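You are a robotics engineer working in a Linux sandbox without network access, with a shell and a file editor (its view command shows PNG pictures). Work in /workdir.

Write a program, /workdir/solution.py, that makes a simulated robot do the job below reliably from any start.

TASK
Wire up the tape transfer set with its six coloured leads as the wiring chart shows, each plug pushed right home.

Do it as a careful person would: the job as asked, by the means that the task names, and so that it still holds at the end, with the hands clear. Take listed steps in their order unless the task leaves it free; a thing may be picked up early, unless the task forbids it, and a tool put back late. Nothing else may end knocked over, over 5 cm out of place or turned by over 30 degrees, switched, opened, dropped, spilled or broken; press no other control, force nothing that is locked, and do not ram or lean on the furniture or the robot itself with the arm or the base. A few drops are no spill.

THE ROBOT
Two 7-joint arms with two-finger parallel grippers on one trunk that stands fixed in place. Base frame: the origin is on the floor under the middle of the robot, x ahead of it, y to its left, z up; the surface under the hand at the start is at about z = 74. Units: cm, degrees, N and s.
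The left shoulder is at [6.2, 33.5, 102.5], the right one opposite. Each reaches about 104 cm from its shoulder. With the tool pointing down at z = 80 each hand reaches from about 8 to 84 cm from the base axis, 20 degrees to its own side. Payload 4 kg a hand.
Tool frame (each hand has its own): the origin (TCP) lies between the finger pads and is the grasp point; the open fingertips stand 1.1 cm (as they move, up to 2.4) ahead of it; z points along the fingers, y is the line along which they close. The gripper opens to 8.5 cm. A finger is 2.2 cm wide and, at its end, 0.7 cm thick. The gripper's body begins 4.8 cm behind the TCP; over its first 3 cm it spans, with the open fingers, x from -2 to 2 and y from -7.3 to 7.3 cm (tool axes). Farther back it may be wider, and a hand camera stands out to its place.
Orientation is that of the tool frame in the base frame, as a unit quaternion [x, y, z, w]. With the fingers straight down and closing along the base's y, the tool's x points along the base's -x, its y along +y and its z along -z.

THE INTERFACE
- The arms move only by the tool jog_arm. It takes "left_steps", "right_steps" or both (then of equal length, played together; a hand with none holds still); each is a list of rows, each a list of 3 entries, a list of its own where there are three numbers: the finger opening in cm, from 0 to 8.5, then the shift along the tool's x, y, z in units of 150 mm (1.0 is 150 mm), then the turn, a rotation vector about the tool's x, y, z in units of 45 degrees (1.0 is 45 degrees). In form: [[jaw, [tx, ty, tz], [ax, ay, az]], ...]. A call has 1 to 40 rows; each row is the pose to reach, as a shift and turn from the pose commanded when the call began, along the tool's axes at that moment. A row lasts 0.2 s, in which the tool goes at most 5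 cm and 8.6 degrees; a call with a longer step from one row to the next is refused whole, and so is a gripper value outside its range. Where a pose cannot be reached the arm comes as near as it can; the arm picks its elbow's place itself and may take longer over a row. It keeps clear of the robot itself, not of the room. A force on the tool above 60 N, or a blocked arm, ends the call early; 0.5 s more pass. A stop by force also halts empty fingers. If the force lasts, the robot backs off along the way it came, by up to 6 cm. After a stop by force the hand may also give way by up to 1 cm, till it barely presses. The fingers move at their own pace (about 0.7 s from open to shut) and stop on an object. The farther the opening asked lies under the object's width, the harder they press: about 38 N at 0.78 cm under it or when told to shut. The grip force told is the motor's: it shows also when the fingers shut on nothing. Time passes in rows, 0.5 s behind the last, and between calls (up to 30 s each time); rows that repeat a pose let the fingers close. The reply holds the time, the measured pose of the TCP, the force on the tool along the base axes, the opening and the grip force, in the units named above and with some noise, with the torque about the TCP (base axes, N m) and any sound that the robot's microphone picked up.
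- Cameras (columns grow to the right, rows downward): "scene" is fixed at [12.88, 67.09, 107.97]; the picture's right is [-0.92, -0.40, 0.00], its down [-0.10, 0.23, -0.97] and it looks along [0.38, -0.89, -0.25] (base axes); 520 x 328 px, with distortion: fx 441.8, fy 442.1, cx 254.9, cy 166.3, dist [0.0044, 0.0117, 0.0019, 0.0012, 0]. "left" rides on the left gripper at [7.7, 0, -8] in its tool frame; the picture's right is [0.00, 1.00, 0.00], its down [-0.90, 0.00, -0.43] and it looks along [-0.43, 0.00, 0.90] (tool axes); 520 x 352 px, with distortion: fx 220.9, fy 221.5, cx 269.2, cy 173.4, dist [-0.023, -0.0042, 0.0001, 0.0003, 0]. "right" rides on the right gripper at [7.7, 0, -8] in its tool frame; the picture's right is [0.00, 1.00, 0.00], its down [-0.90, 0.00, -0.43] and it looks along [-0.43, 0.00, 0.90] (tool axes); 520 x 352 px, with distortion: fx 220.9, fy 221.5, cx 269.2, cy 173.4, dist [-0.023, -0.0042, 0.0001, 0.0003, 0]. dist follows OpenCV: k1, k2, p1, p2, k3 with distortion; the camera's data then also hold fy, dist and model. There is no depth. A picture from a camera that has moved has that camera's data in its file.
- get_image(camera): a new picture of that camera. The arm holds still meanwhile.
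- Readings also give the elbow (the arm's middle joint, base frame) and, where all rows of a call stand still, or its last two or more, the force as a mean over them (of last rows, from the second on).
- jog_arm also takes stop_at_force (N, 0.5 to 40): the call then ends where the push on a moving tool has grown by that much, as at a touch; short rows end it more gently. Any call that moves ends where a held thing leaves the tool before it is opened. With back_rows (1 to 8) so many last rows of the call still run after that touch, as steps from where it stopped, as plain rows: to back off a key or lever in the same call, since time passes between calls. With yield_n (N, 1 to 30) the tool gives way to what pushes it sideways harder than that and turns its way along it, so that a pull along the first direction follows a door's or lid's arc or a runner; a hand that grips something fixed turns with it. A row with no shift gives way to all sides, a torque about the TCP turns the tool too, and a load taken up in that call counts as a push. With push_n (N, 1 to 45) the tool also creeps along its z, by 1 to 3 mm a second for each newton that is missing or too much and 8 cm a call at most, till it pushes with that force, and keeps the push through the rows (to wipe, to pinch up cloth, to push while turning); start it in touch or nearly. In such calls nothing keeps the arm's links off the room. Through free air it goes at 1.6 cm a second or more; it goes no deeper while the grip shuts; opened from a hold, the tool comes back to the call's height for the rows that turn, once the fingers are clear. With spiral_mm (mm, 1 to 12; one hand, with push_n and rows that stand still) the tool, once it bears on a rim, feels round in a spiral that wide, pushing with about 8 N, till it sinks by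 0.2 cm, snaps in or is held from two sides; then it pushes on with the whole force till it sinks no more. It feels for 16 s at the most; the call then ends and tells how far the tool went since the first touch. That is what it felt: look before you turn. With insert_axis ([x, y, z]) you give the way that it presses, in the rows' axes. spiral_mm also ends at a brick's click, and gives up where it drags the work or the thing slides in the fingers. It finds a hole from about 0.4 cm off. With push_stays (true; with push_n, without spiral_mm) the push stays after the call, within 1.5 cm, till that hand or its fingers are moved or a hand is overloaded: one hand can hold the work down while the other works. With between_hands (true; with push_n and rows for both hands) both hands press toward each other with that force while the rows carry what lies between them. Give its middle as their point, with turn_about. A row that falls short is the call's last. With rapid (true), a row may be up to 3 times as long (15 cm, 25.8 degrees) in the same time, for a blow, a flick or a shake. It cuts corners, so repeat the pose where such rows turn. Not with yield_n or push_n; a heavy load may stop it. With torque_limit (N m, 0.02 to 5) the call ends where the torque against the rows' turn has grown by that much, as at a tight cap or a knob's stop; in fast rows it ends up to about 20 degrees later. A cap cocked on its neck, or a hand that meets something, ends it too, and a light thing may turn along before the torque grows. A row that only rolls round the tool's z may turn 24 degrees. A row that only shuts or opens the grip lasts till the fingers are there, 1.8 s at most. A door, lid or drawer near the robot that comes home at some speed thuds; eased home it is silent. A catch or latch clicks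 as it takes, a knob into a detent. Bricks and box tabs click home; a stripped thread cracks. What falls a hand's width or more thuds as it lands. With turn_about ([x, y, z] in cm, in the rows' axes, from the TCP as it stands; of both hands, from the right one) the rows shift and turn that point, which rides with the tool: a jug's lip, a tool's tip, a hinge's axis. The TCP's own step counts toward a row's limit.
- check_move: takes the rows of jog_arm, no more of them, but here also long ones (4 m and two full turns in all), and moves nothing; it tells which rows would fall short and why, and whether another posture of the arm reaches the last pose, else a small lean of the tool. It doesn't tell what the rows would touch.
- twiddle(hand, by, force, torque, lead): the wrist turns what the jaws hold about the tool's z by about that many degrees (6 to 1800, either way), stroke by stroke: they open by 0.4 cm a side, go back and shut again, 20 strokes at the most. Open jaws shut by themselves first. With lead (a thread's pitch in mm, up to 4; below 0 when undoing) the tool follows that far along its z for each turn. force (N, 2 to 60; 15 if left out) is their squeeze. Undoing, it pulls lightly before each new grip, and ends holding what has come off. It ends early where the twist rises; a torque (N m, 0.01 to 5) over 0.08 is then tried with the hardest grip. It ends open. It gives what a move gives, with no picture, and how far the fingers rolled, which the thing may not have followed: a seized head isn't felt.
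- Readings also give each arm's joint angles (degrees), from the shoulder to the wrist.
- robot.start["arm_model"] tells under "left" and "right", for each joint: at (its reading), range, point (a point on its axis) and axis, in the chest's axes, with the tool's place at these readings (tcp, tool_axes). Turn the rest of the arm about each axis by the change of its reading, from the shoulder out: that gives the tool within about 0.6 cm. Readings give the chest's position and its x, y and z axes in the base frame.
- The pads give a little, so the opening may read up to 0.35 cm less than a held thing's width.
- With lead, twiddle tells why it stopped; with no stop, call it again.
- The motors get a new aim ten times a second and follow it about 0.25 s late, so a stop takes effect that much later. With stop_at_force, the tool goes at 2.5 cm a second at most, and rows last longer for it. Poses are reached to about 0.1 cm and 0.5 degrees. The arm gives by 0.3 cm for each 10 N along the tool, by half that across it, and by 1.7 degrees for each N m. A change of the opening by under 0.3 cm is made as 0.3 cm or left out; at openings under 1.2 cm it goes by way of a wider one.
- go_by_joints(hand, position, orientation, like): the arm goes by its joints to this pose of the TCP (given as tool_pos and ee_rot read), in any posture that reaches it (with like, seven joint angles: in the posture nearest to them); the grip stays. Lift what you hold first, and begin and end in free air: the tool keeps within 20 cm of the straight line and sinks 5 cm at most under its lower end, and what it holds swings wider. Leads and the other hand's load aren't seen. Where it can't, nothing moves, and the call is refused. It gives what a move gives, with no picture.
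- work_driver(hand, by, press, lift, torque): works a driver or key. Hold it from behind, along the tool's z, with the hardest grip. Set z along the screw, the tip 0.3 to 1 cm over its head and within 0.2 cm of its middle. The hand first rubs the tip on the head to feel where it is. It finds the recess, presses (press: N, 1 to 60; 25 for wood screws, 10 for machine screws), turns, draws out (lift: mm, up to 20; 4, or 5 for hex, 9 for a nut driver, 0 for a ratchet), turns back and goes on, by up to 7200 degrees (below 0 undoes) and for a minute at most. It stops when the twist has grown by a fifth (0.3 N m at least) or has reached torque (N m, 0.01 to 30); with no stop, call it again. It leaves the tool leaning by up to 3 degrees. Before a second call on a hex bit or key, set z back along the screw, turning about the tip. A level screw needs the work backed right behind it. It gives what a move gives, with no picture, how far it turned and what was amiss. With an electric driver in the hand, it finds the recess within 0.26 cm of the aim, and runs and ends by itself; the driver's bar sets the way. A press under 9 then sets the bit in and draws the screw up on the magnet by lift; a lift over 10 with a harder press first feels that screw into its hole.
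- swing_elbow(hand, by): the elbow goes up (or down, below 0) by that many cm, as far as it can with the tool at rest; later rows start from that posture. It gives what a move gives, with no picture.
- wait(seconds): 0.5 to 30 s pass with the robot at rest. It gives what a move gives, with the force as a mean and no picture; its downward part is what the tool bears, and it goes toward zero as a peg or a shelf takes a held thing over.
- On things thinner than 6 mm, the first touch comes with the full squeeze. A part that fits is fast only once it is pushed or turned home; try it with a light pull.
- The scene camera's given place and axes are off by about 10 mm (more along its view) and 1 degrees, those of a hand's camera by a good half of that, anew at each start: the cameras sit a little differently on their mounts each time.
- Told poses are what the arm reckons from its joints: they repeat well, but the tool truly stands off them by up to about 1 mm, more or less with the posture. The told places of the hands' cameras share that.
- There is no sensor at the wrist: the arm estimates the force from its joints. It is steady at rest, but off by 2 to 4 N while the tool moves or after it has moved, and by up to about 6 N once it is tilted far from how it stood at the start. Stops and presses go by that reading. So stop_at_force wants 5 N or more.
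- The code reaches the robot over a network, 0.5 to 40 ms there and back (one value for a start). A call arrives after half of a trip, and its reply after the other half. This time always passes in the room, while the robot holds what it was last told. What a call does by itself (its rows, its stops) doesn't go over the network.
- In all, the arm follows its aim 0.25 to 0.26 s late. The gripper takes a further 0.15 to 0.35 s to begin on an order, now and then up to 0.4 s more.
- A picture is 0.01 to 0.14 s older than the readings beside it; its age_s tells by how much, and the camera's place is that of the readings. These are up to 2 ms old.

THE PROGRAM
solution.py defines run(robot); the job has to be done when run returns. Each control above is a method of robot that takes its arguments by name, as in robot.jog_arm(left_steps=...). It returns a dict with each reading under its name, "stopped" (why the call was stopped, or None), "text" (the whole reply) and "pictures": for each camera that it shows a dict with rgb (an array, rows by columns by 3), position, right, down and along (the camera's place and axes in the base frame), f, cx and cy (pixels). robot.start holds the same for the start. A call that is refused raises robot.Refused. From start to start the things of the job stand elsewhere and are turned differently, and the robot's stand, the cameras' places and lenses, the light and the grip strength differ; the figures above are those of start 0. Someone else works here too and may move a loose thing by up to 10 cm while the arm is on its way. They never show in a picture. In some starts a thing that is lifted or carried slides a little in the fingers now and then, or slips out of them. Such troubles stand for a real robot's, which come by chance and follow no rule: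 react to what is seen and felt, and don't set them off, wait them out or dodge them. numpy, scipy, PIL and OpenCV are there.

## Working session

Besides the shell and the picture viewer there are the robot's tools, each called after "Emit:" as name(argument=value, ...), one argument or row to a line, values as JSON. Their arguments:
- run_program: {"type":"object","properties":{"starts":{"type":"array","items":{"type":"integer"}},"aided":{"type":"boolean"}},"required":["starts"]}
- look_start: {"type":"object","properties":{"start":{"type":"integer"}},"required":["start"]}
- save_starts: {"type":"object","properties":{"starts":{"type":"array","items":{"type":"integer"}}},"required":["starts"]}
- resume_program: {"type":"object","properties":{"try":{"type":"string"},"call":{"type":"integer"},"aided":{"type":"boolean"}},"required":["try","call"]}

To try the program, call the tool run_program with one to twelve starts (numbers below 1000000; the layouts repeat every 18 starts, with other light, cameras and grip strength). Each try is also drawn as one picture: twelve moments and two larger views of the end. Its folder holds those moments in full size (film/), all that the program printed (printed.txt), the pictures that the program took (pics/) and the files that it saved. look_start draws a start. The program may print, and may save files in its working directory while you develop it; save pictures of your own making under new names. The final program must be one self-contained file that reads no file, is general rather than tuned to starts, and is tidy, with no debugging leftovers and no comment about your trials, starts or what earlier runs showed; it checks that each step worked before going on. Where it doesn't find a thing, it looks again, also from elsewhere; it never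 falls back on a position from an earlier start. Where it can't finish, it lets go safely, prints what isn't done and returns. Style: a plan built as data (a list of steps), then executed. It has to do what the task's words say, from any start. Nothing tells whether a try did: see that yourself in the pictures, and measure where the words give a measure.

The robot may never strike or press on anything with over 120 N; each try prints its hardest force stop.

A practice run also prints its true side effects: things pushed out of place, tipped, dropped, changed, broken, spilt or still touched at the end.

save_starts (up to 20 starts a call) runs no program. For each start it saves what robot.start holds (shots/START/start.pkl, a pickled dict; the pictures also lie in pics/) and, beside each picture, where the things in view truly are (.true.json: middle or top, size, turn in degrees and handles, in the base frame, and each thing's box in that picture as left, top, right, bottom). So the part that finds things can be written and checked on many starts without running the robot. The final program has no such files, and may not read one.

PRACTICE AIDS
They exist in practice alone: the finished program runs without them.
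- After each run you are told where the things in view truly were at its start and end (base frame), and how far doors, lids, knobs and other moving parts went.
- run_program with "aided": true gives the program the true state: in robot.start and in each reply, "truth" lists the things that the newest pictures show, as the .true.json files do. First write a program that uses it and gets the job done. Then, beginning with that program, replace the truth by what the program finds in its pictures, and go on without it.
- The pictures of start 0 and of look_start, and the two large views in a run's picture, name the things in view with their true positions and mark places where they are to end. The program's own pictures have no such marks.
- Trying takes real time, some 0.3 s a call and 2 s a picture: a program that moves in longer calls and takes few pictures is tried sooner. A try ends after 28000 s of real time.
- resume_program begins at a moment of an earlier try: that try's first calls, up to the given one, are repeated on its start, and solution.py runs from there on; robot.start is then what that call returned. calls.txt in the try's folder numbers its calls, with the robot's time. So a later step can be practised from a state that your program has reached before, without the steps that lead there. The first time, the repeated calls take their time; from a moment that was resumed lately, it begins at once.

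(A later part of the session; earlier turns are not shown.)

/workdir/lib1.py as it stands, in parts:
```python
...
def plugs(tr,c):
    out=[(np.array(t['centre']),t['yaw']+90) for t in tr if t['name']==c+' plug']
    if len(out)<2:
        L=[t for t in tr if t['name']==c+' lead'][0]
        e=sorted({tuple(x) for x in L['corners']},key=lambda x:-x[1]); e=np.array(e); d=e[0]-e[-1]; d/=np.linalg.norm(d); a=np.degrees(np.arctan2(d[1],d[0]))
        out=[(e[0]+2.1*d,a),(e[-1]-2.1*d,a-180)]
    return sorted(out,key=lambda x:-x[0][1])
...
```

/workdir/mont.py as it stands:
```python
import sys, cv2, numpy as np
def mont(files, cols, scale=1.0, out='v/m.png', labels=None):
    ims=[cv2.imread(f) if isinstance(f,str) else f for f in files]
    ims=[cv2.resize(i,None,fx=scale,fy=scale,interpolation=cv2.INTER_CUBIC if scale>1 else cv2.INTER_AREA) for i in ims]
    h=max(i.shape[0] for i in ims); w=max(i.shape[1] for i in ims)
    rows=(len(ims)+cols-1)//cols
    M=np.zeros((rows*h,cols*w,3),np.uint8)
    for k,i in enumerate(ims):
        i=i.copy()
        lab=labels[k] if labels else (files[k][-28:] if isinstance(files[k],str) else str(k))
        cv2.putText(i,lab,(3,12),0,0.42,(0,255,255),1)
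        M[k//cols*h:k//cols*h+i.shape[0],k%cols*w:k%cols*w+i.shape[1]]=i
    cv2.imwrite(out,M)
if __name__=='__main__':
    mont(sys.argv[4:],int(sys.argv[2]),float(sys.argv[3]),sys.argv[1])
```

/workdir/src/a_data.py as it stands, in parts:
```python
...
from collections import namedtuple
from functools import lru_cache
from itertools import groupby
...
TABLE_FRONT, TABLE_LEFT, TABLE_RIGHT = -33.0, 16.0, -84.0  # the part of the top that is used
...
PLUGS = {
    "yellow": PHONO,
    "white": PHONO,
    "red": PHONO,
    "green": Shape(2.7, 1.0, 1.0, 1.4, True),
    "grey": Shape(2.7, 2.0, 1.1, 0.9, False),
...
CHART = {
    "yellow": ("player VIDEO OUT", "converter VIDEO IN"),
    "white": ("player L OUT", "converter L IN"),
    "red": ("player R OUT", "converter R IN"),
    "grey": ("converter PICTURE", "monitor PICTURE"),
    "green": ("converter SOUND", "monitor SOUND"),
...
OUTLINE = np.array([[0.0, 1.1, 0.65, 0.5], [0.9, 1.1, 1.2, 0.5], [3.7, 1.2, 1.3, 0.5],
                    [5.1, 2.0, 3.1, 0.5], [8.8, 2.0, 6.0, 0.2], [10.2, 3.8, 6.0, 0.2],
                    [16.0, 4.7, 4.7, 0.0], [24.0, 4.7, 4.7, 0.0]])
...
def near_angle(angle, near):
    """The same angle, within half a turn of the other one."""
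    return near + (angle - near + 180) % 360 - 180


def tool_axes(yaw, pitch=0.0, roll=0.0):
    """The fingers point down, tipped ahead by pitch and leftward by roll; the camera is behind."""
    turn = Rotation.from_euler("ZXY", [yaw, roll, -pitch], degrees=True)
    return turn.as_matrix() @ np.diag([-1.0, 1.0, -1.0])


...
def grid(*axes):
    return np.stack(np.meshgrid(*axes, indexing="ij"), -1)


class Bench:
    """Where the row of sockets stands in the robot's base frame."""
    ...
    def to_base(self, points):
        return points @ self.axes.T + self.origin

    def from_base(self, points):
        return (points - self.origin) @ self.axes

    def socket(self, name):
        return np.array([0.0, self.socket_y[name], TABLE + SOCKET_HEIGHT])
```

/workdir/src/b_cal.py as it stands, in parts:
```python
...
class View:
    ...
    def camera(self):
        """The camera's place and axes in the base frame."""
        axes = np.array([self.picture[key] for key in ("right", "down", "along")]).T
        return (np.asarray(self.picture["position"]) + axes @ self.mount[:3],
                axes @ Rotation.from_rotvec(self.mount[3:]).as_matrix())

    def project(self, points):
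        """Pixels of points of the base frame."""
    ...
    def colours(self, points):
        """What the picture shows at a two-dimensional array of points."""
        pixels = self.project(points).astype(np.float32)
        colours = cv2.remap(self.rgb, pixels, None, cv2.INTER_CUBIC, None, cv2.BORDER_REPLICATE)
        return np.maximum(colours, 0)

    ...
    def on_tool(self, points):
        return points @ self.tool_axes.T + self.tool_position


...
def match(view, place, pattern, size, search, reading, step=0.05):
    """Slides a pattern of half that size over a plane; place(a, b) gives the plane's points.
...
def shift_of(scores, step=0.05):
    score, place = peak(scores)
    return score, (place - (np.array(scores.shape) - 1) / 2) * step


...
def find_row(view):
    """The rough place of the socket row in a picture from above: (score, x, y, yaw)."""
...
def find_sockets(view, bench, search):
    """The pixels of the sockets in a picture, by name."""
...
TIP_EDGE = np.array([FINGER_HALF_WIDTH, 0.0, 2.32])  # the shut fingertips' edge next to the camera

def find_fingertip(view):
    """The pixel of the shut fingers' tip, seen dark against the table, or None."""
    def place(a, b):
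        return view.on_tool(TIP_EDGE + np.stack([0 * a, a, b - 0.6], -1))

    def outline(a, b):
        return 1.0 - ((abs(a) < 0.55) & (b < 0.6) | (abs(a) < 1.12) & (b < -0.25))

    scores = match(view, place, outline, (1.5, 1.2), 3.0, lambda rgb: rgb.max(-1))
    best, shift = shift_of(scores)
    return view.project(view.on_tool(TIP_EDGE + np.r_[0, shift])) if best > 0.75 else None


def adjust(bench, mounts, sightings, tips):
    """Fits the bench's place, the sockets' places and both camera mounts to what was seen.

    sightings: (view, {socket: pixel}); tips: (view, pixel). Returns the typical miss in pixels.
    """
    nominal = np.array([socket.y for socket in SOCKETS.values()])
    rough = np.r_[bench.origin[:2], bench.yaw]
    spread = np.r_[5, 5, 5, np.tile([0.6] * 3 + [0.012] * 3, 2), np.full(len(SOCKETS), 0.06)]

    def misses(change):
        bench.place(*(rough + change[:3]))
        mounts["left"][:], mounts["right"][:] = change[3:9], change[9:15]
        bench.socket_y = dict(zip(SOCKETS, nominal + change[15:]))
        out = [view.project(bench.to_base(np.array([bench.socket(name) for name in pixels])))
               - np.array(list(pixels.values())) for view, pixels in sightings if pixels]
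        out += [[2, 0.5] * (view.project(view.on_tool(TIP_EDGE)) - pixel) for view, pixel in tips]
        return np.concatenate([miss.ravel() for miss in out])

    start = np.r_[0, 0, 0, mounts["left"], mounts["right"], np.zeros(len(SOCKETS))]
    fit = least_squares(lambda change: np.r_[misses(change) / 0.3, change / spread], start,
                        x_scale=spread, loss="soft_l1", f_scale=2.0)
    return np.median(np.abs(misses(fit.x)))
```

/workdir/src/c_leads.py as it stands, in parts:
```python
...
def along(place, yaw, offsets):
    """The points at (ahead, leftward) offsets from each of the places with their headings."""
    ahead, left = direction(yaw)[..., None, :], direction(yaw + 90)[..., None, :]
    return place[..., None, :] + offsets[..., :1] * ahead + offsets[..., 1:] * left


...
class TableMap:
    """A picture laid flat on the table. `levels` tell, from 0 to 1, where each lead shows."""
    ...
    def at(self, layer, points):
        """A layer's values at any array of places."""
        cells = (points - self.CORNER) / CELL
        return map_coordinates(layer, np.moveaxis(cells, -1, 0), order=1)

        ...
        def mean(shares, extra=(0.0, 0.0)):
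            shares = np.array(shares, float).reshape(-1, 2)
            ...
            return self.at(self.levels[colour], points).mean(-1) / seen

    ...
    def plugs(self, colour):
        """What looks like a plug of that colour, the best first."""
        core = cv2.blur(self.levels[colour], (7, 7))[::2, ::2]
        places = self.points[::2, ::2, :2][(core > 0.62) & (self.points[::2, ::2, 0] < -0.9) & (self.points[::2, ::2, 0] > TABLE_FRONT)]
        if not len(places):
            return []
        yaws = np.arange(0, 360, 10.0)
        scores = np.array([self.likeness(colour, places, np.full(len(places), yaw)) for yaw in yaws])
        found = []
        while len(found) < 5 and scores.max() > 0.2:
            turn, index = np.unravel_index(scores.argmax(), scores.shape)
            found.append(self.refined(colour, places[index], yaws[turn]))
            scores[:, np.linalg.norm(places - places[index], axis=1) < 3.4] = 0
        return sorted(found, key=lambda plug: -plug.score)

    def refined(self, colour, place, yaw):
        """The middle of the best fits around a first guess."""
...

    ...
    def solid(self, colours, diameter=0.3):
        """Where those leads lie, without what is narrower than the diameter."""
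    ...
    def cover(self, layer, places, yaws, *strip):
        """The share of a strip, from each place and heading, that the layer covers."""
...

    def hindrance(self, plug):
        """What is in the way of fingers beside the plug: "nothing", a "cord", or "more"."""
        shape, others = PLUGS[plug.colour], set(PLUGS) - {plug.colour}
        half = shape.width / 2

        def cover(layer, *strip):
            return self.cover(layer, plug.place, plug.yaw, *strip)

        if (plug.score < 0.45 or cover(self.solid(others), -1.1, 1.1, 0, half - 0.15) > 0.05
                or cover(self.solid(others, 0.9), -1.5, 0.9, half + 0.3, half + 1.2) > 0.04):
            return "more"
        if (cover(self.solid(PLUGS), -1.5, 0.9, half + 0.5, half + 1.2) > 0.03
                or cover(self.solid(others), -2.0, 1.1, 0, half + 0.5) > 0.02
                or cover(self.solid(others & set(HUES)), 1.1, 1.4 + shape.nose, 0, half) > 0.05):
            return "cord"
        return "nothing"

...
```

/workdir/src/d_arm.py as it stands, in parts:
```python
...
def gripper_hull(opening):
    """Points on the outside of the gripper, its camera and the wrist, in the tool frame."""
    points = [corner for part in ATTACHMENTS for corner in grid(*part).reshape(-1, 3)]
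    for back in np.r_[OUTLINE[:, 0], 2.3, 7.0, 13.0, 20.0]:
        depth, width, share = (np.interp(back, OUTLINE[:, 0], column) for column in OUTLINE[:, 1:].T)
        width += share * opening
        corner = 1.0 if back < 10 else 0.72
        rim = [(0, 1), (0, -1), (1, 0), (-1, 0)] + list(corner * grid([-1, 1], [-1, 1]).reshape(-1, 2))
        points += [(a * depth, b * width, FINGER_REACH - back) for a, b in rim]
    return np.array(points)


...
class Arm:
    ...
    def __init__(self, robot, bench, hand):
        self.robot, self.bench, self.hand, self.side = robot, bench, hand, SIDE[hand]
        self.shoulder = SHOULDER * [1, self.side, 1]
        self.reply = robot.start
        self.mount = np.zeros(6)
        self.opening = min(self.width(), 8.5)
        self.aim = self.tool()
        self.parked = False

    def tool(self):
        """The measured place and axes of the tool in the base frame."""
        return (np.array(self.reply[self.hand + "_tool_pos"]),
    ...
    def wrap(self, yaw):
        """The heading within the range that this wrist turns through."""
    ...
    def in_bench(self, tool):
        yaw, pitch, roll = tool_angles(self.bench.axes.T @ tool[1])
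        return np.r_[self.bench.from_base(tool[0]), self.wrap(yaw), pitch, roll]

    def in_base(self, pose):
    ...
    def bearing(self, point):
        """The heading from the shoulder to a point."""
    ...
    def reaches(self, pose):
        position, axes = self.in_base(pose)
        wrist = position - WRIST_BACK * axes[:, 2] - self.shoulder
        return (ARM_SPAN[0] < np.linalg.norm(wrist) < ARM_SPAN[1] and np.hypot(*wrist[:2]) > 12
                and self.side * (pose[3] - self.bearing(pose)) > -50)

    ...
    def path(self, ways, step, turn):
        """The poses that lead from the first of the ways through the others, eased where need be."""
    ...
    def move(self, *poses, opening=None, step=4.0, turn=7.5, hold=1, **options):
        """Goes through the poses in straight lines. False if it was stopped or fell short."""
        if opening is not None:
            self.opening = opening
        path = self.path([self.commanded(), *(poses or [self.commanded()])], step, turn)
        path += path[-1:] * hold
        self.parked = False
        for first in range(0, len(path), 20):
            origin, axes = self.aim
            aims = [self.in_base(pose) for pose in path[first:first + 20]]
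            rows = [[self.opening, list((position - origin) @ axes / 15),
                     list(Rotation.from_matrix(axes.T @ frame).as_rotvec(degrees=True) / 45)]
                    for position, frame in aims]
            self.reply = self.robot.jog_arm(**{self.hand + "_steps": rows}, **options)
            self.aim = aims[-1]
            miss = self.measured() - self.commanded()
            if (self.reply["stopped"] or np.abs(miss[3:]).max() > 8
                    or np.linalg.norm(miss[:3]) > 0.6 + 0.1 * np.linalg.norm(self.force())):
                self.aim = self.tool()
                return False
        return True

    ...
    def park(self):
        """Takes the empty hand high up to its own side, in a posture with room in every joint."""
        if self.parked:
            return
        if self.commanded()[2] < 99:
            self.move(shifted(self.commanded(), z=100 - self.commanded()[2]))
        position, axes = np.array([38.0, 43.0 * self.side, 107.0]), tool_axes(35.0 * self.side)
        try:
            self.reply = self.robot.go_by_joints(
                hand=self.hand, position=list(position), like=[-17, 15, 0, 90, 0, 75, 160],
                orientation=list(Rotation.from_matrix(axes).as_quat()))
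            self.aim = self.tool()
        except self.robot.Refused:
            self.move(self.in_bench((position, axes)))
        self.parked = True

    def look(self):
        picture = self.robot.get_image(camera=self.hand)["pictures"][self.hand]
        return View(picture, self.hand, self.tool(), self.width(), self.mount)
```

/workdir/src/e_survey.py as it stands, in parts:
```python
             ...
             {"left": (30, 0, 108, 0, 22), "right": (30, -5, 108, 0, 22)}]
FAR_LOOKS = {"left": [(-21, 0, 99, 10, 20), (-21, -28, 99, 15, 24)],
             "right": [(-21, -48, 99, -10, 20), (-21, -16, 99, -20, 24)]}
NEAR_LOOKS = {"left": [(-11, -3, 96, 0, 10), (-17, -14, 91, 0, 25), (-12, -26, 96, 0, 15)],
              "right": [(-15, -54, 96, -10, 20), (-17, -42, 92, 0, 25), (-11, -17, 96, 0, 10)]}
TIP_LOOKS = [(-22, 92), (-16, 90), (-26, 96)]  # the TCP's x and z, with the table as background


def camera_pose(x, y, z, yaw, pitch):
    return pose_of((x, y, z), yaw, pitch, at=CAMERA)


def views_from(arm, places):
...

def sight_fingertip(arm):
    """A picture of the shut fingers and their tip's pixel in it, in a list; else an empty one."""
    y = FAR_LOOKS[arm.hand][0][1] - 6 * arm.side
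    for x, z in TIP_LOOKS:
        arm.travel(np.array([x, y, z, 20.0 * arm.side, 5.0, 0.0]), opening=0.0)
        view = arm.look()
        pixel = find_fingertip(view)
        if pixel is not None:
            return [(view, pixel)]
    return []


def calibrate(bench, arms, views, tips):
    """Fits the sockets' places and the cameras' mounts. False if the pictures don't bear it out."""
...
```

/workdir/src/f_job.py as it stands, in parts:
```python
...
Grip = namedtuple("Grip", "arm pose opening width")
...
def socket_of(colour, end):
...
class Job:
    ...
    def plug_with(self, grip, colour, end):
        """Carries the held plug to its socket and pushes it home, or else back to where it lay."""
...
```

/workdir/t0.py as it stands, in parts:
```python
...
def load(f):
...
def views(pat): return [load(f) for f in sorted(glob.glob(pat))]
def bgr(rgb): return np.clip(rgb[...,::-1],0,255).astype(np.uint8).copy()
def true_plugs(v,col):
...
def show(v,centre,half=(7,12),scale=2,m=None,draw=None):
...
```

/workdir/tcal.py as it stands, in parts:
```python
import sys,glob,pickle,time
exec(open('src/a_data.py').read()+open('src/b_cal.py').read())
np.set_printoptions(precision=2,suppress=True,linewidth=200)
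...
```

```bash
cd /workdir && cat > held.py <<'E'
from t0 import *
import re
R=[]
for d in sorted(glob.glob('runs/%s*'%sys.argv[1])):
    if d[-2:] in sys.argv[2:]: continue
    for b in open(d+'/out.txt').read().split('\nSTEP ')[1:]:
        m=re.search(r'LOOK (\d+) held',b)
        if not m: continue
        h=b.split('\n')[0].split(); col,end=h[1:3]; ok=not re.search(r'< plug_with.*False',b)
        v=views(d+'/snap_%03d*'%int(m.group(1)))[0]
        o=v.bench.origin; true=Bench(round((o[0]-1.43)/5)*5+1.43,round((o[1]-3.1)/5)*5+3.1,0)
        T=[t for t in v.truth if t['name']==col+' plug' and np.linalg.norm(np.array(t['centre'])-v.tool_position)<4]
        if not T: continue
        t=T[0]; c=true.from_base(np.array(t['centre']))-true.socket(socket_of(col,end)); yaw=near_angle(t['yaw']+90,0); s=PLUGS[col]
        tip=c[1]+np.sin(np.radians(yaw))*(s.length/2+s.nose)
        R.append((col,ok,c[0]+s.length/2+s.nose+.5,c[1],c[2],yaw,t.get('tilt') or 0,tip))
        if not ok or abs(tip)>.17 or abs(c[2])>.17: print(v.tag,col,end,'ok' if ok else 'BAD',np.array(R[-1][2:]))
for col in PLUGS:
    A=np.array([r[2:] for r in R if r[0]==col and r[1]])
    if len(A): print(col,len(A),A.mean(0),A.std(0))
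print(t)
E
python held.py 016 23; python - <<'E'
from t0 import *
V=[views('runs/016_start%s*'%k)[0] for k in('30/snap_063','30/snap_126','31/snap_092','33/snap_140','33/snap_156','33/snap_165','34/snap_154','31/snap_095')]
mont([bgr(255*(v.rgb/255)**.6)[90:290,170:370] for v in V],4,2,'v/m.png',[v.tag for v in V])
E
```

```text
30_063_held red right BAD [-0.23 -0.    0.    0.   92.   -0.  ]
30_126_held grey right BAD [-0.38  0.1  -0.1   0.   93.    0.1 ]
31_092_held grey right BAD [ 0.12  0.   -0.2   0.   87.    0.  ]
33_140_held grey left BAD [-0.18 -0.1   0.   -1.   89.   -0.14]
33_156_held green right BAD [ 0.22 -0.1   0.1  -1.   99.   -0.15]
33_165_held green right BAD [ -0.38   0.     0.3   57.   101.     2.31]
34_076_held yellow right BAD [-0.13 -0.    0.    2.   92.    0.08]
34_085_held yellow right ok [ -0.13   0.1    0.1  -12.    84.    -0.38]
yellow 22 [-0.12 -0.01  0.01 -0.68 89.64 -0.04] [0.1  0.05 0.05 2.53 2.16 0.09]
white 22 [-0.15 -0.01 -0.01 -0.09 90.18 -0.01] [0.15 0.05 0.06 0.29 0.39 0.05]
red 22 [-0.12 -0.01 -0.01 -0.09 90.18 -0.02] [0.1  0.05 0.03 0.42 0.65 0.06]
green 22 [ 0.21 -0.01 -0.01  0.09 90.36 -0.01] [0.13 0.05 0.06 0.42 0.83 0.06]
grey 22 [-0.13 -0.01 -0.03  0.18 90.   -0.  ] [0.18 0.06 0.06 0.57 0.8  0.06]
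blue 1 [-0.18  0.    0.    1.   90.    0.04] [0. 0. 0. 0. 0. 0.]
{'name': 'green plug', 'centre': [53.6, -37.5, 78.0], 'size': [1.0, 1.0, 5.1], 'yaw': -90.0, 'tilt': 90, 'foot_top_z': [77.4, 78.6]}
```

View /workdir/v/m.png

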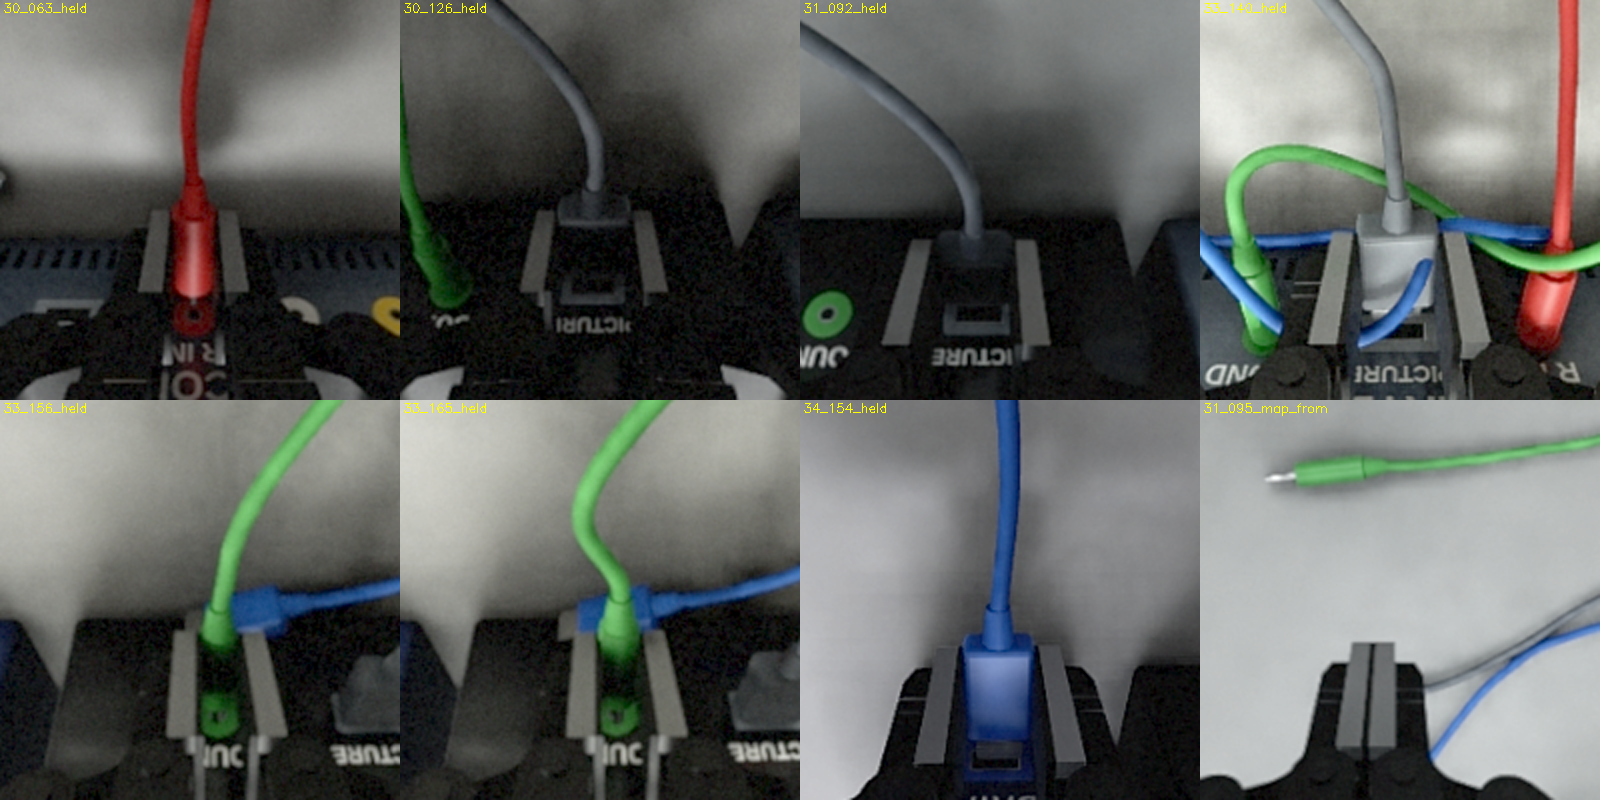

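```bash
cd /workdir && cat > tshow.py <<'E'
# tshow.py RUN 'step regex' ... : the close look of each attempt
from t0 import *
import re
ims=[];lab=[]
for run,pat in zip(sys.argv[1::2],sys.argv[2::2]):
    for b in open('runs/%s/out.txt'%run).read().split('\nSTEP ')[1:]:
        h=b.split('\n')[0]
        if not re.search(pat,h): continue
        m=re.search(r'< locate .*-> Plug\(\w+, \[\s*(\S+)\s+(\S+)\s*\], (\S+), (\S+)\)',b)
        if not m: continue
        x,y,yaw,sc=map(float,m.groups()); s=b[:m.start()]
        k=max(s.rfind('%.2f'%x+' '),s.rfind(m.group(1)+' ')); n=re.findall(r'LOOK (\d+)',s[:k] if k>0 else s)[-1]
        v=views('runs/%s/snap_%03d*'%(run,int(n)))[0]
        def draw(im,px,m):
            cv2.circle(im,px((x,y)),3,(255,0,255),-1)
            t=re.search(r'laying_pose.*-> \[\s*(\S+)\s+(\S+)',b)
            if t: cv2.arrowedLine(im,px((x,y)),px((float(t.group(1)),float(t.group(2)))),(0,0,0),1)
        im=show(v,(x,y),(12,13),1,draw=draw); ims.append(im[:,:im.shape[1]//2]); lab.append(run[-2:]+' '+' '.join(h.split()[1:-2])+' L'+n)
mont(ims,6,1,'v/m.png',lab)
E
python tshow.py 016_start25 'yellow right n=[1-4]' 016_start34 'yellow right n=[1-7]|blue right n=[1-3]' 016_start35 'red right n=[1-3]|grey left n=[1-3]' 016_start30 'yellow right n=[2-5]'
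```

```text
(no output)
```

View /workdir/v/m.png

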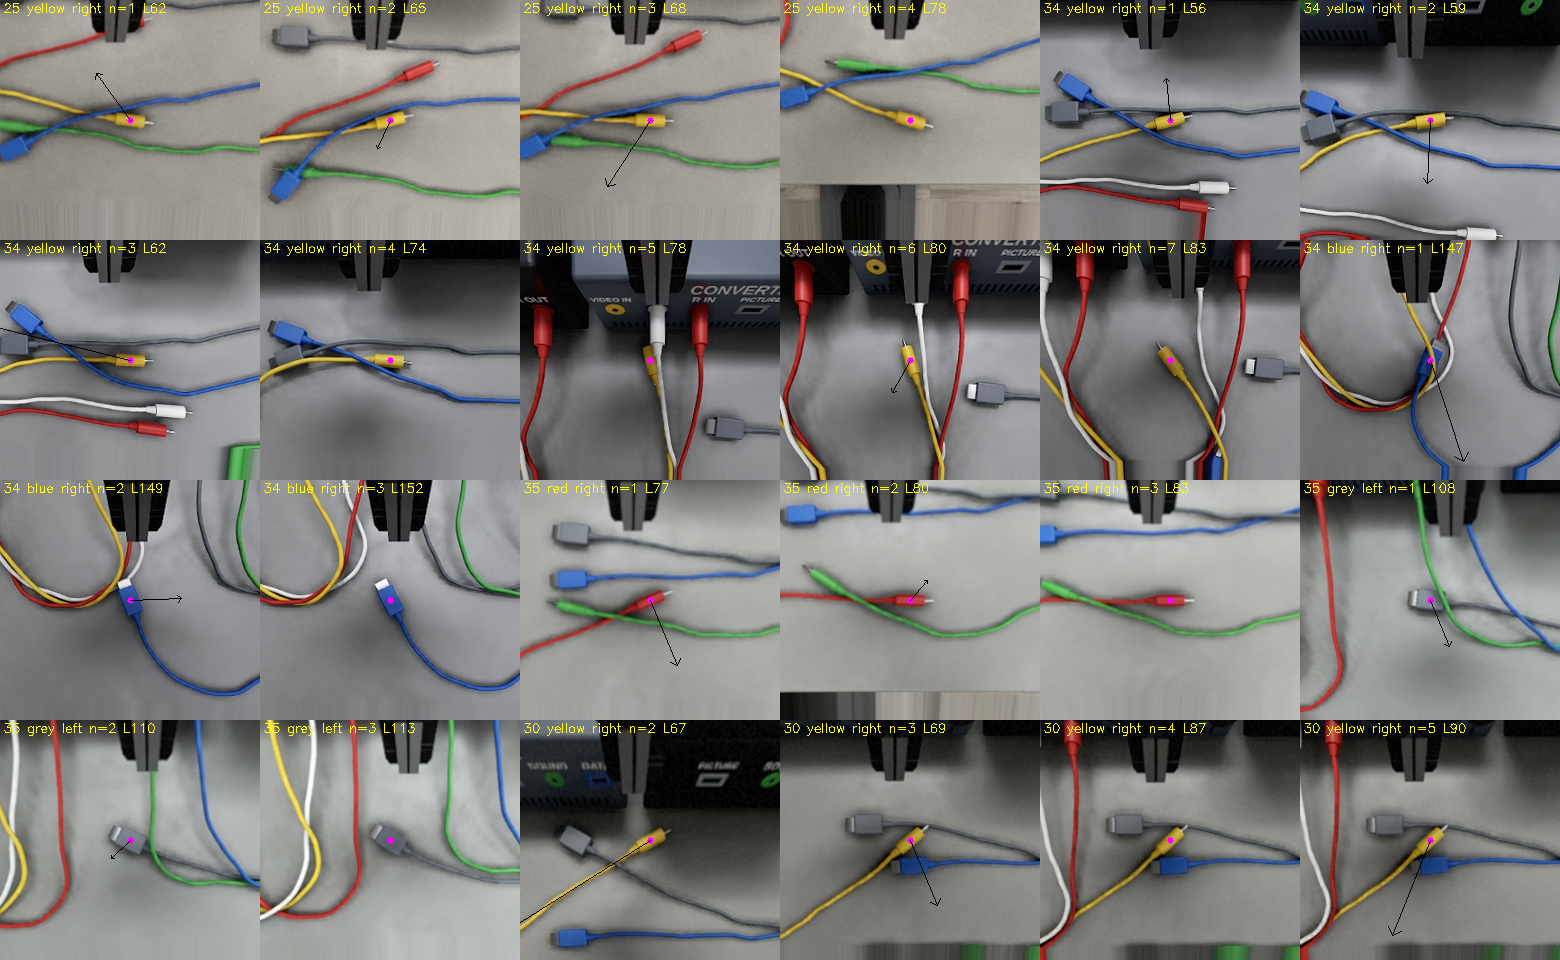

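```bash
cd /workdir && grep -c "pop" runs/016*/out.txt | cut -d: -f2 | tr '\n' ' '; grep -h "heard" runs/016*/out.txt | sed 's/.*heard/heard/; s/ t [0-9.]*$//' | cut -c1-60 | sort | uniq -c | sort -rn | head -5; cat > tt.py <<'E'
from t0 import *
for v in views('runs/016_start33/snap_15[78]*')+views('runs/016_start33/snap_16[6-9]*')+views('runs/016_start33/snap_17[0-3]*'):
    m=TableMap(v,v.bench); print(v.tag,m.eye,[(p.place,round(p.yaw),round(p.score,2)) for p in m.plugs('blue')],end=' | ')
    p=m.refined('blue',np.array([-.6,-44.5]),-70.); print(p.place,round(p.yaw),round(p.score,2))
V=views('runs/016_start33/snap_15[78]*')+views('runs/016_start33/snap_16[67]*')
mont([show(v,(-3,-43),(5,8),2) for v in V],2,1,'v/m.png',[v.tag for v in V])
E
python tt.py
```

```text
0 0 0 0 0 0 0 0 0 0 0 0     130 heard: snap
      3 heard: snap stops so far: 1, the hardest at 94 N
33_157_map_from [-18.67 -44.69 106.22] [(array([ -0.91, -43.81]), 95, np.float32(0.59)), (array([ -1.72, -29.03]), -11, np.float32(0.27))] | [ -0.61 -44.95] -65 0.43
33_158_map_from [-12.25 -46.06  93.32] [(array([ -0.91, -43.78]), 95, np.float32(0.67))] | [ -0.82 -44.83] -67 0.36
33_166_map_from [-18.87 -41.32 106.12] [(array([ -0.98, -44.47]), 98, np.float32(0.59))] | [ -0.78 -44.92] -70 0.21
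33_167_map_from [-26.82 -40.86  93.1 ] [] | [ -0.6 -44.5] -70 0.0
33_168_aim_at [-31.58 -32.78  86.21] [] | [ -0.6 -44.5] -70 0.0
33_169_held [-14.15 -45.98  83.9 ] [] | [ -1.01 -44.95] -81 0.05
33_170_map_from [-18.67 -44.19 106.29] [(array([ -0.82, -45.21]), 102, np.float32(0.36))] | [ -1.05 -44.05] -71 0.26
33_171_map_from [-11.96 -47.52  93.35] [] | [ -0.69 -44.95] -75 0.18
33_172_map_from [-24.76 -44.2   99.22] [] | [ -0.6 -44.5] -70 0.0
33_173_map_from [-10.63 -44.2   96.22] [(array([ -0.73, -45.27]), 101, np.float32(0.39)), (array([ -1.25, -28.38]), -32, np.float32(0.27))] | [ -1.05 -44.05] -71 0.25
```

View /workdir/v/m.png

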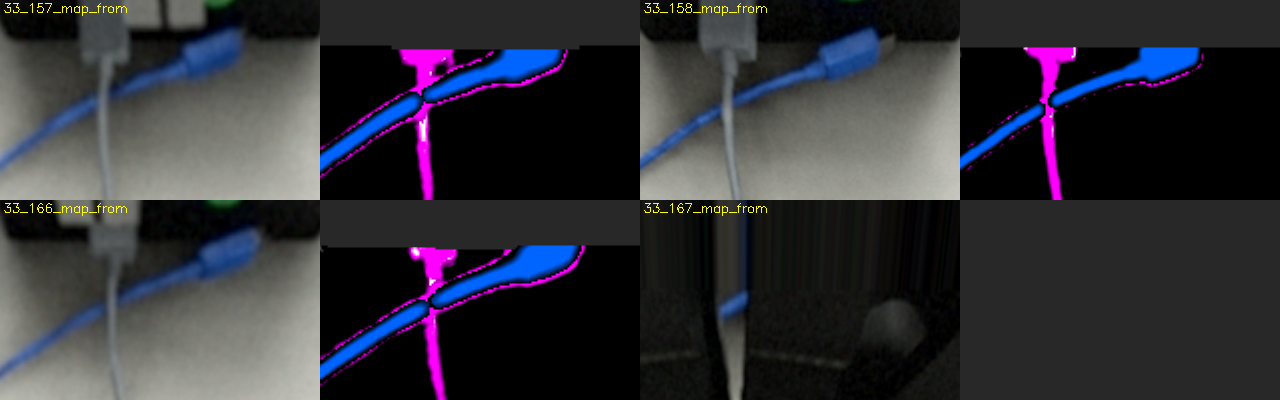

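```bash
cd /workdir && cat > tt.py <<'E'
from t0 import *
from multiprocessing import Pool
def one(f):
    v=load(f); eye=v.bench.from_base(v.camera()[0])
    if not(-14<eye[0]<-8 and 92<eye[2]<101): return []
    m=TableMap(v,v.bench,4.0); out=[]
    for col,ends in CHART.items():
        for n in ends:
            s=v.bench.socket(n)
            if abs(s[1]-eye[1])>5: continue
            if col=='blue': 
                if v.name!='check': continue
                inn=not(v.tag[:2]=='27' and n.startswith('conv'))
            else: inn=any(np.linalg.norm(c-s+[1.3,0,0])<.6 for c,_,_ in true_plugs(v,col))
            L=m.levels[col]
            cord=np.mean([m.at(L,along(s[:2],0.,grid([x],np.linspace(-.35,.35,8)).reshape(-1,2))).max() for x in np.arange(-5.5,-2.4,.25)])
            body=m.cover(L,s[:2],0.,-2.5,-1.7,0,.3)
            out.append((col,inn,cord,body,v.tag,n,m.at(m.seen,s[None,:2]-(1.7,0))[0]))
    return out
if __name__=='__main__':
    cv2.setNumThreads(1)
    fs=[f for f in sorted(glob.glob('runs/016*/snap*check*')+glob.glob('runs/016*/snap*map_from*')) if 'start23' not in f]
    R=sum(Pool(2).map(one,fs),[]); pickle.dump(R,open('/tmp/R.pkl','wb'))
    for col in PLUGS:
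        for inn in(True,False):
            A=np.array([r[2:4] for r in R if r[:2]==(col,inn) and r[6]>.5 and (not inn or 'check' in r[4])])
            if len(A): print(col,inn,len(A),'cord',np.percentile(A[:,0],[0,10,50,90,100]),'body',np.percentile(A[:,1],[0,10,50,90,100]))
    B=sorted([r for r in R if r[1] and 'check' in r[4]],key=lambda r:min(r[2:4]))[:12]
    ims=[]
    for r in B:
        v=views('runs/016_start%s/snap_%s*'%(r[4][:2],r[4][3:6]))[0]; m=TableMap(v,v.bench,4.0); s=v.bench.socket(r[5])
        P=grid(np.arange(1,-7,-.05),s[1]+np.arange(3,-3,-.05),[78.])[:,:,0]
        ims.append(np.hstack([bgr(255*(v.colours(v.bench.to_base(P))/255)**.7),bgr(255*m.at(m.levels[r[0]],P[...,:2])[...,None]*np.ones(3))]))
    mont(ims,6,1,'v/m.png',['%s %s %.2f %.2f'%(r[4][:6],r[0],r[2],r[3]) for r in B])
E
time python tt.py
```

```text
yellow True 20 cord [1. 1. 1. 1. 1.] body [1. 1. 1. 1. 1.]
yellow False 6 cord [0. 0. 0. 0. 0.] body [0. 0. 0. 0. 0.]
white True 20 cord [0.96 1.   1.   1.   1.  ] body [1. 1. 1. 1. 1.]
white False 1 cord [0. 0. 0. 0. 0.] body [0. 0. 0. 0. 0.]
red True 20 cord [1. 1. 1. 1. 1.] body [1. 1. 1. 1. 1.]
red False 1 cord [0. 0. 0. 0. 0.] body [0. 0. 0. 0. 0.]
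green True 20 cord [1. 1. 1. 1. 1.] body [0.95 0.98 1.   1.   1.  ]
green False 24 cord [0. 0. 0. 0. 0.] body [0. 0. 0. 0. 0.]
grey True 20 cord [0.99 1.   1.   1.   1.  ] body [1. 1. 1. 1. 1.]
grey False 13 cord [0.   0.   0.   0.03 0.05] body [0.01 0.08 0.19 0.27 0.35]
blue True 19 cord [1. 1. 1. 1. 1.] body [1. 1. 1. 1. 1.]
blue False 1 cord [0. 0. 0. 0. 0.] body [0. 0. 0. 0. 0.]
real	0m39.385s
user	1m5.169s
sys	0m6.295s
```

View /workdir/v/m.png

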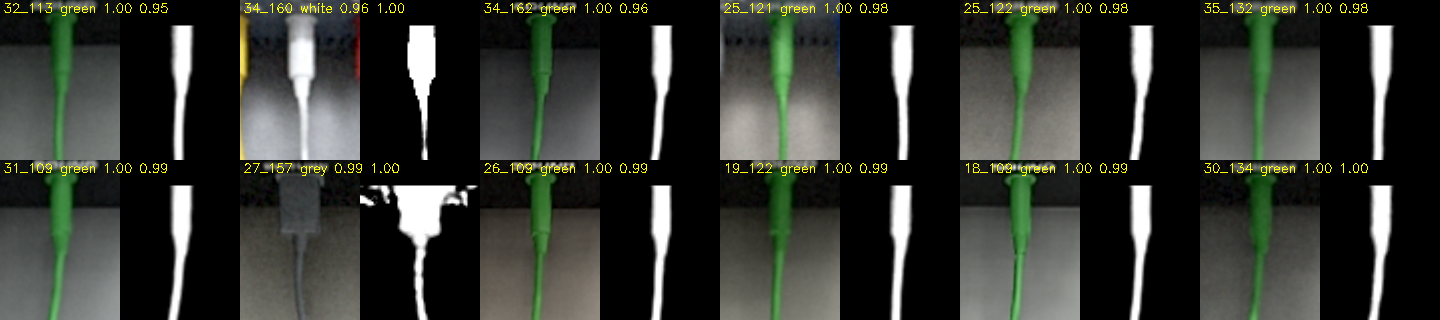

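```bash
cd /workdir && mkdir -p old && cp -r src old/src016 && cat > ed.py <<'E'
def sub(f,a,b):
    f='src/'+f if not f.startswith('dev') else f
    s=open(f).read(); assert s.count(a)==1,(f,a[:60],s.count(a)); open(f,'w').write(s.replace(a,b))
def cut(f,a,z,b):
    "replace from the start of a up to (not including) z"
    f='src/'+f if not f.startswith('dev') else f
    s=open(f).read(); assert s.count(a)==1,(f,a[:60],s.count(a)); i=s.index(a); j=s.index(z,i+1) if z else len(s); open(f,'w').write(s[:i]+b+s[j:])
E
python - <<'E'
from ed import *
# --- fingertip from a composite
cut('b_cal.py','def find_fingertip(view):','def adjust(','''def find_fingertip(views):
    """The shut fingers' tip in one camera's pictures, as (view, pixel), or None.

    The lightest value of each pixel is taken, so that the fingers alone stay dark.
    """
    def place(a, b):
        return view.on_tool(TIP_EDGE + np.stack([0 * a, a, b - 0.6], -1))

    def outline(a, b):
        pads, fingers = (abs(a) < 0.55) & (b < 0.6), (abs(a) < 1.12) & (b < -0.25)
        return np.where(pads, 0.3 * (abs(a) > 0.06), 1.0 - fingers)

    if not views:
        return None
    view = copy(views[0])
    view.rgb = np.max([other.rgb for other in views], 0)
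    best, shift = shift_of(match(view, place, outline, (1.5, 1.2), 3.0, lambda rgb: rgb.mean(-1)))
    return (view, view.project(view.on_tool(TIP_EDGE + np.r_[0, shift]))) if best > 0.7 else None


''')
sub('a_data.py','from functools','from copy import copy\nfrom functools')
cut('e_survey.py','FAR_LOOKS = {','NEAR_LOOKS = {','''FAR_LOOKS = {"left": [(-29, -6, 100, 20, -10), (-21, 0, 99, 10, 20), (-21, -28, 99, 15, 24)],
             "right": [(-27, -58, 101, -20, -14), (-21, -48, 99, -10, 20), (-21, -16, 99, -20, 24)]}
''')
cut('e_survey.py','TIP_LOOKS = [','\n\ndef camera_pose','')
cut('e_survey.py','def sight_fingertip',None,'''def calibrate(bench, arms, views):
    """Fits the sockets' places and the cameras' mounts. False if the pictures don't bear it out."""
    mounts = {hand: arm.mount for hand, arm in arms.items()}
    tips = [find_fingertip([view for view in views if view.hand == hand]) for hand in arms]
    for search in (2.5, 0.8, 0.4):
        sightings = [(view, find_sockets(view, bench, search)) for view in views]
        if None in tips or not any(pixels for _, pixels in sightings):
            return False
        miss = adjust(bench, mounts, sightings, tips)
    found = [{name for view, pixels in sightings if view.hand == hand for name in pixels} for hand in arms]
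    return (miss < 0.5 and min(map(len, found)) >= 5 and len(set.union(*found)) >= 11
            and all(np.degrees(np.linalg.norm(mount[3:])) < 4 for mount in mounts.values()))


def survey(bench, arms, row_looks):
    """Finds the row of sockets from high up, then measures it from afar and from close by."""
    bench.place(0.0, 0.0, 0.0)
    rows, views = [], []
    for arm in arms.values():
        arm.mount[:] = 0
        rows += [find_row(view) for view in views_from(arm, [row_looks[arm.hand]])]
        arm.park()
    if not rows or max(rows)[0] < 2.0:
        return False
    bench.place(*max(rows)[1:])
    for looks in (FAR_LOOKS, NEAR_LOOKS):
        for arm in arms.values():
            views += views_from(arm, looks[arm.hand])
            arm.park()
        if not calibrate(bench, arms, views):
            return False
    return True
''')
# --- arm: continuous heading, denser hull
sub('d_arm.py','np.r_[OUTLINE[:, 0], 2.3, 7.0, 13.0, 20.0]','np.r_[OUTLINE[:, 0], 2.3, np.arange(4.2, 8.7, 0.45), 13.0, 20.0]')
sub('d_arm.py','''        self.aim = self.tool()
        self.parked = False

    def tool''','''        self.aim = self.tool()
        self.heading = 0.0  # the last one ordered; those of poses count on from it, past half a turn
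        self.parked = False

    def tool''')
sub('d_arm.py','self.wrap(yaw), pitch, roll]','near_angle(yaw, self.heading), pitch, roll]')
sub('d_arm.py','self.bearing(pose)) > -50)','self.bearing(pose)) > -40)')
sub('d_arm.py','''            aims = [self.in_base(pose) for pose in path[first:first + 20]]
''','''            aims = [self.in_base(pose) for pose in path[first:first + 20]]
            self.heading = path[first + len(aims) - 1][3]
''')
cut('d_arm.py','        position, axes = np.array([38.0','    def look','''        position, axes = np.array([38.0, 43.0 * self.side, 107.0]), tool_axes(35.0 * self.side)
        try:
            self.reply = self.robot.go_by_joints(
                hand=self.hand, position=list(position), like=[-17, 15, 0, 90, 0, 75, 160],
                orientation=list(Rotation.from_matrix(axes).as_quat()))
            self.aim, self.heading = self.tool(), 35.0 * self.side
        except self.robot.Refused:
            self.move(np.r_[self.bench.from_base(position), 35.0 * self.side, 0.0, 0.0])
        self.parked = True

''')
# --- table map
sub('c_leads.py','''        places = self.points[::2, ::2, :2][(core > 0.62) & (self.points[::2, ::2, 0] < -0.9) & (self.points[::2, ::2, 0] > TABLE_FRONT)]
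''','''        places = self.points[::2, ::2, :2][core > 0.62]
        places = places[(places[:, 0] < -0.9) & (places[:, 0] > TABLE_FRONT)]
''')
sub('c_leads.py','''    def hindrance(self, plug):''','''    def stretches(self, colour):
        """Places all along a lead's cord, and the cord's heading at each."""
        level = self.levels[colour]
        places, yaws = self.points[::3, ::3, :2][level[::3, ::3] > 0.9], np.arange(0, 180, 10.0)
        covers = [self.cover(level, places, np.full(len(places), yaw), -2, 2, 0, 0.15) for yaw in yaws]
        return places, yaws[np.argmax(covers, 0)]

    def bare(self, colour, places, yaws):
        """At which places a lead's cord lies with nothing on it or beside it."""
        return ((self.cover(self.levels[colour], places, yaws, -1.0, 1.0, 0, 0.05) > 0.75)
                & (self.cover(self.solid([colour]), places, yaws, -1.0, 1.0, 0.6, 1.5) < 0.02)
                & (self.cover(self.solid(set(PLUGS) - {colour}), places, yaws, -1.5, 1.5, 0, 1.5) < 0.02))

    def crossed(self, plug):
        """Whether another lead lies across the plug's body."""
        return self.cover(self.solid(set(PLUGS) - {plug.colour}), plug.place, plug.yaw,
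                          -1.1, 1.1, 0, PLUGS[plug.colour].width / 2 - 0.15) > 0.05

    def hindrance(self, plug):''')
sub('c_leads.py','''        if (plug.score < 0.45 or cover(self.solid(others), -1.1, 1.1, 0, half - 0.15) > 0.05
''','''        if (plug.score < 0.45 or self.crossed(plug)
''')
E
cat > tt.py <<'E'
from t0 import *
import re
from multiprocessing import Pool
def one(a):
    f,col,x,y,hi,ok=a; v=load(f); m=TableMap(v,v.bench)
    for p in m.plugs(col):
        if np.linalg.norm(p.place-(x,y))<1: return (v.tag,col,hi,ok,bool(m.crossed(p)),f,p)
if __name__=='__main__':
    cv2.setNumThreads(1); A=[]
    for d in sorted(glob.glob('runs/016*')):
        if d[-2:]=='23': continue
        for b in open(d+'/out.txt').read().split('\nSTEP ')[1:]:
            m=re.search(r'LOOK (\d+) aim_at\n.*Plug\((\w+), \[\s*(\S+)\s+(\S+)\s*\]',b); t=re.search(r'take \[Grip.*-> (\w+)',b); hi=re.search(r'hindrance.*-> (\w+)',b)
            if m and t: A.append((glob.glob(d+'/snap_%03d*'%int(m.group(1)))[0],m.group(2),float(m.group(3)),float(m.group(4)),hi.group(1),t.group(1)))
    R=[r for r in Pool(2).map(one,A) if r]; print(len(A),len(R))
    B=[r for r in R if r[4]]; print([r[:4] for r in B])
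    mont([show(load(r[5]),r[6].place,(4,4),2) for r in B[:15]],5,1,'v/m.png',[' '.join(r[:4]) for r in B])
E
python tt.py
```

```text
222 222
[('19_043_aim_at', 'white', 'nothing', 'True'), ('26_016_aim_at', 'grey', 'cord', 'True'), ('26_089_aim_at', 'grey', 'cord', 'True'), ('27_050_aim_at', 'white', 'nothing', 'True'), ('31_044_aim_at', 'yellow', 'cord', 'True'), ('32_093_aim_at', 'grey', 'cord', 'True'), ('33_129_aim_at', 'grey', 'cord', 'False'), ('33_136_aim_at', 'grey', 'more', 'False')]
```

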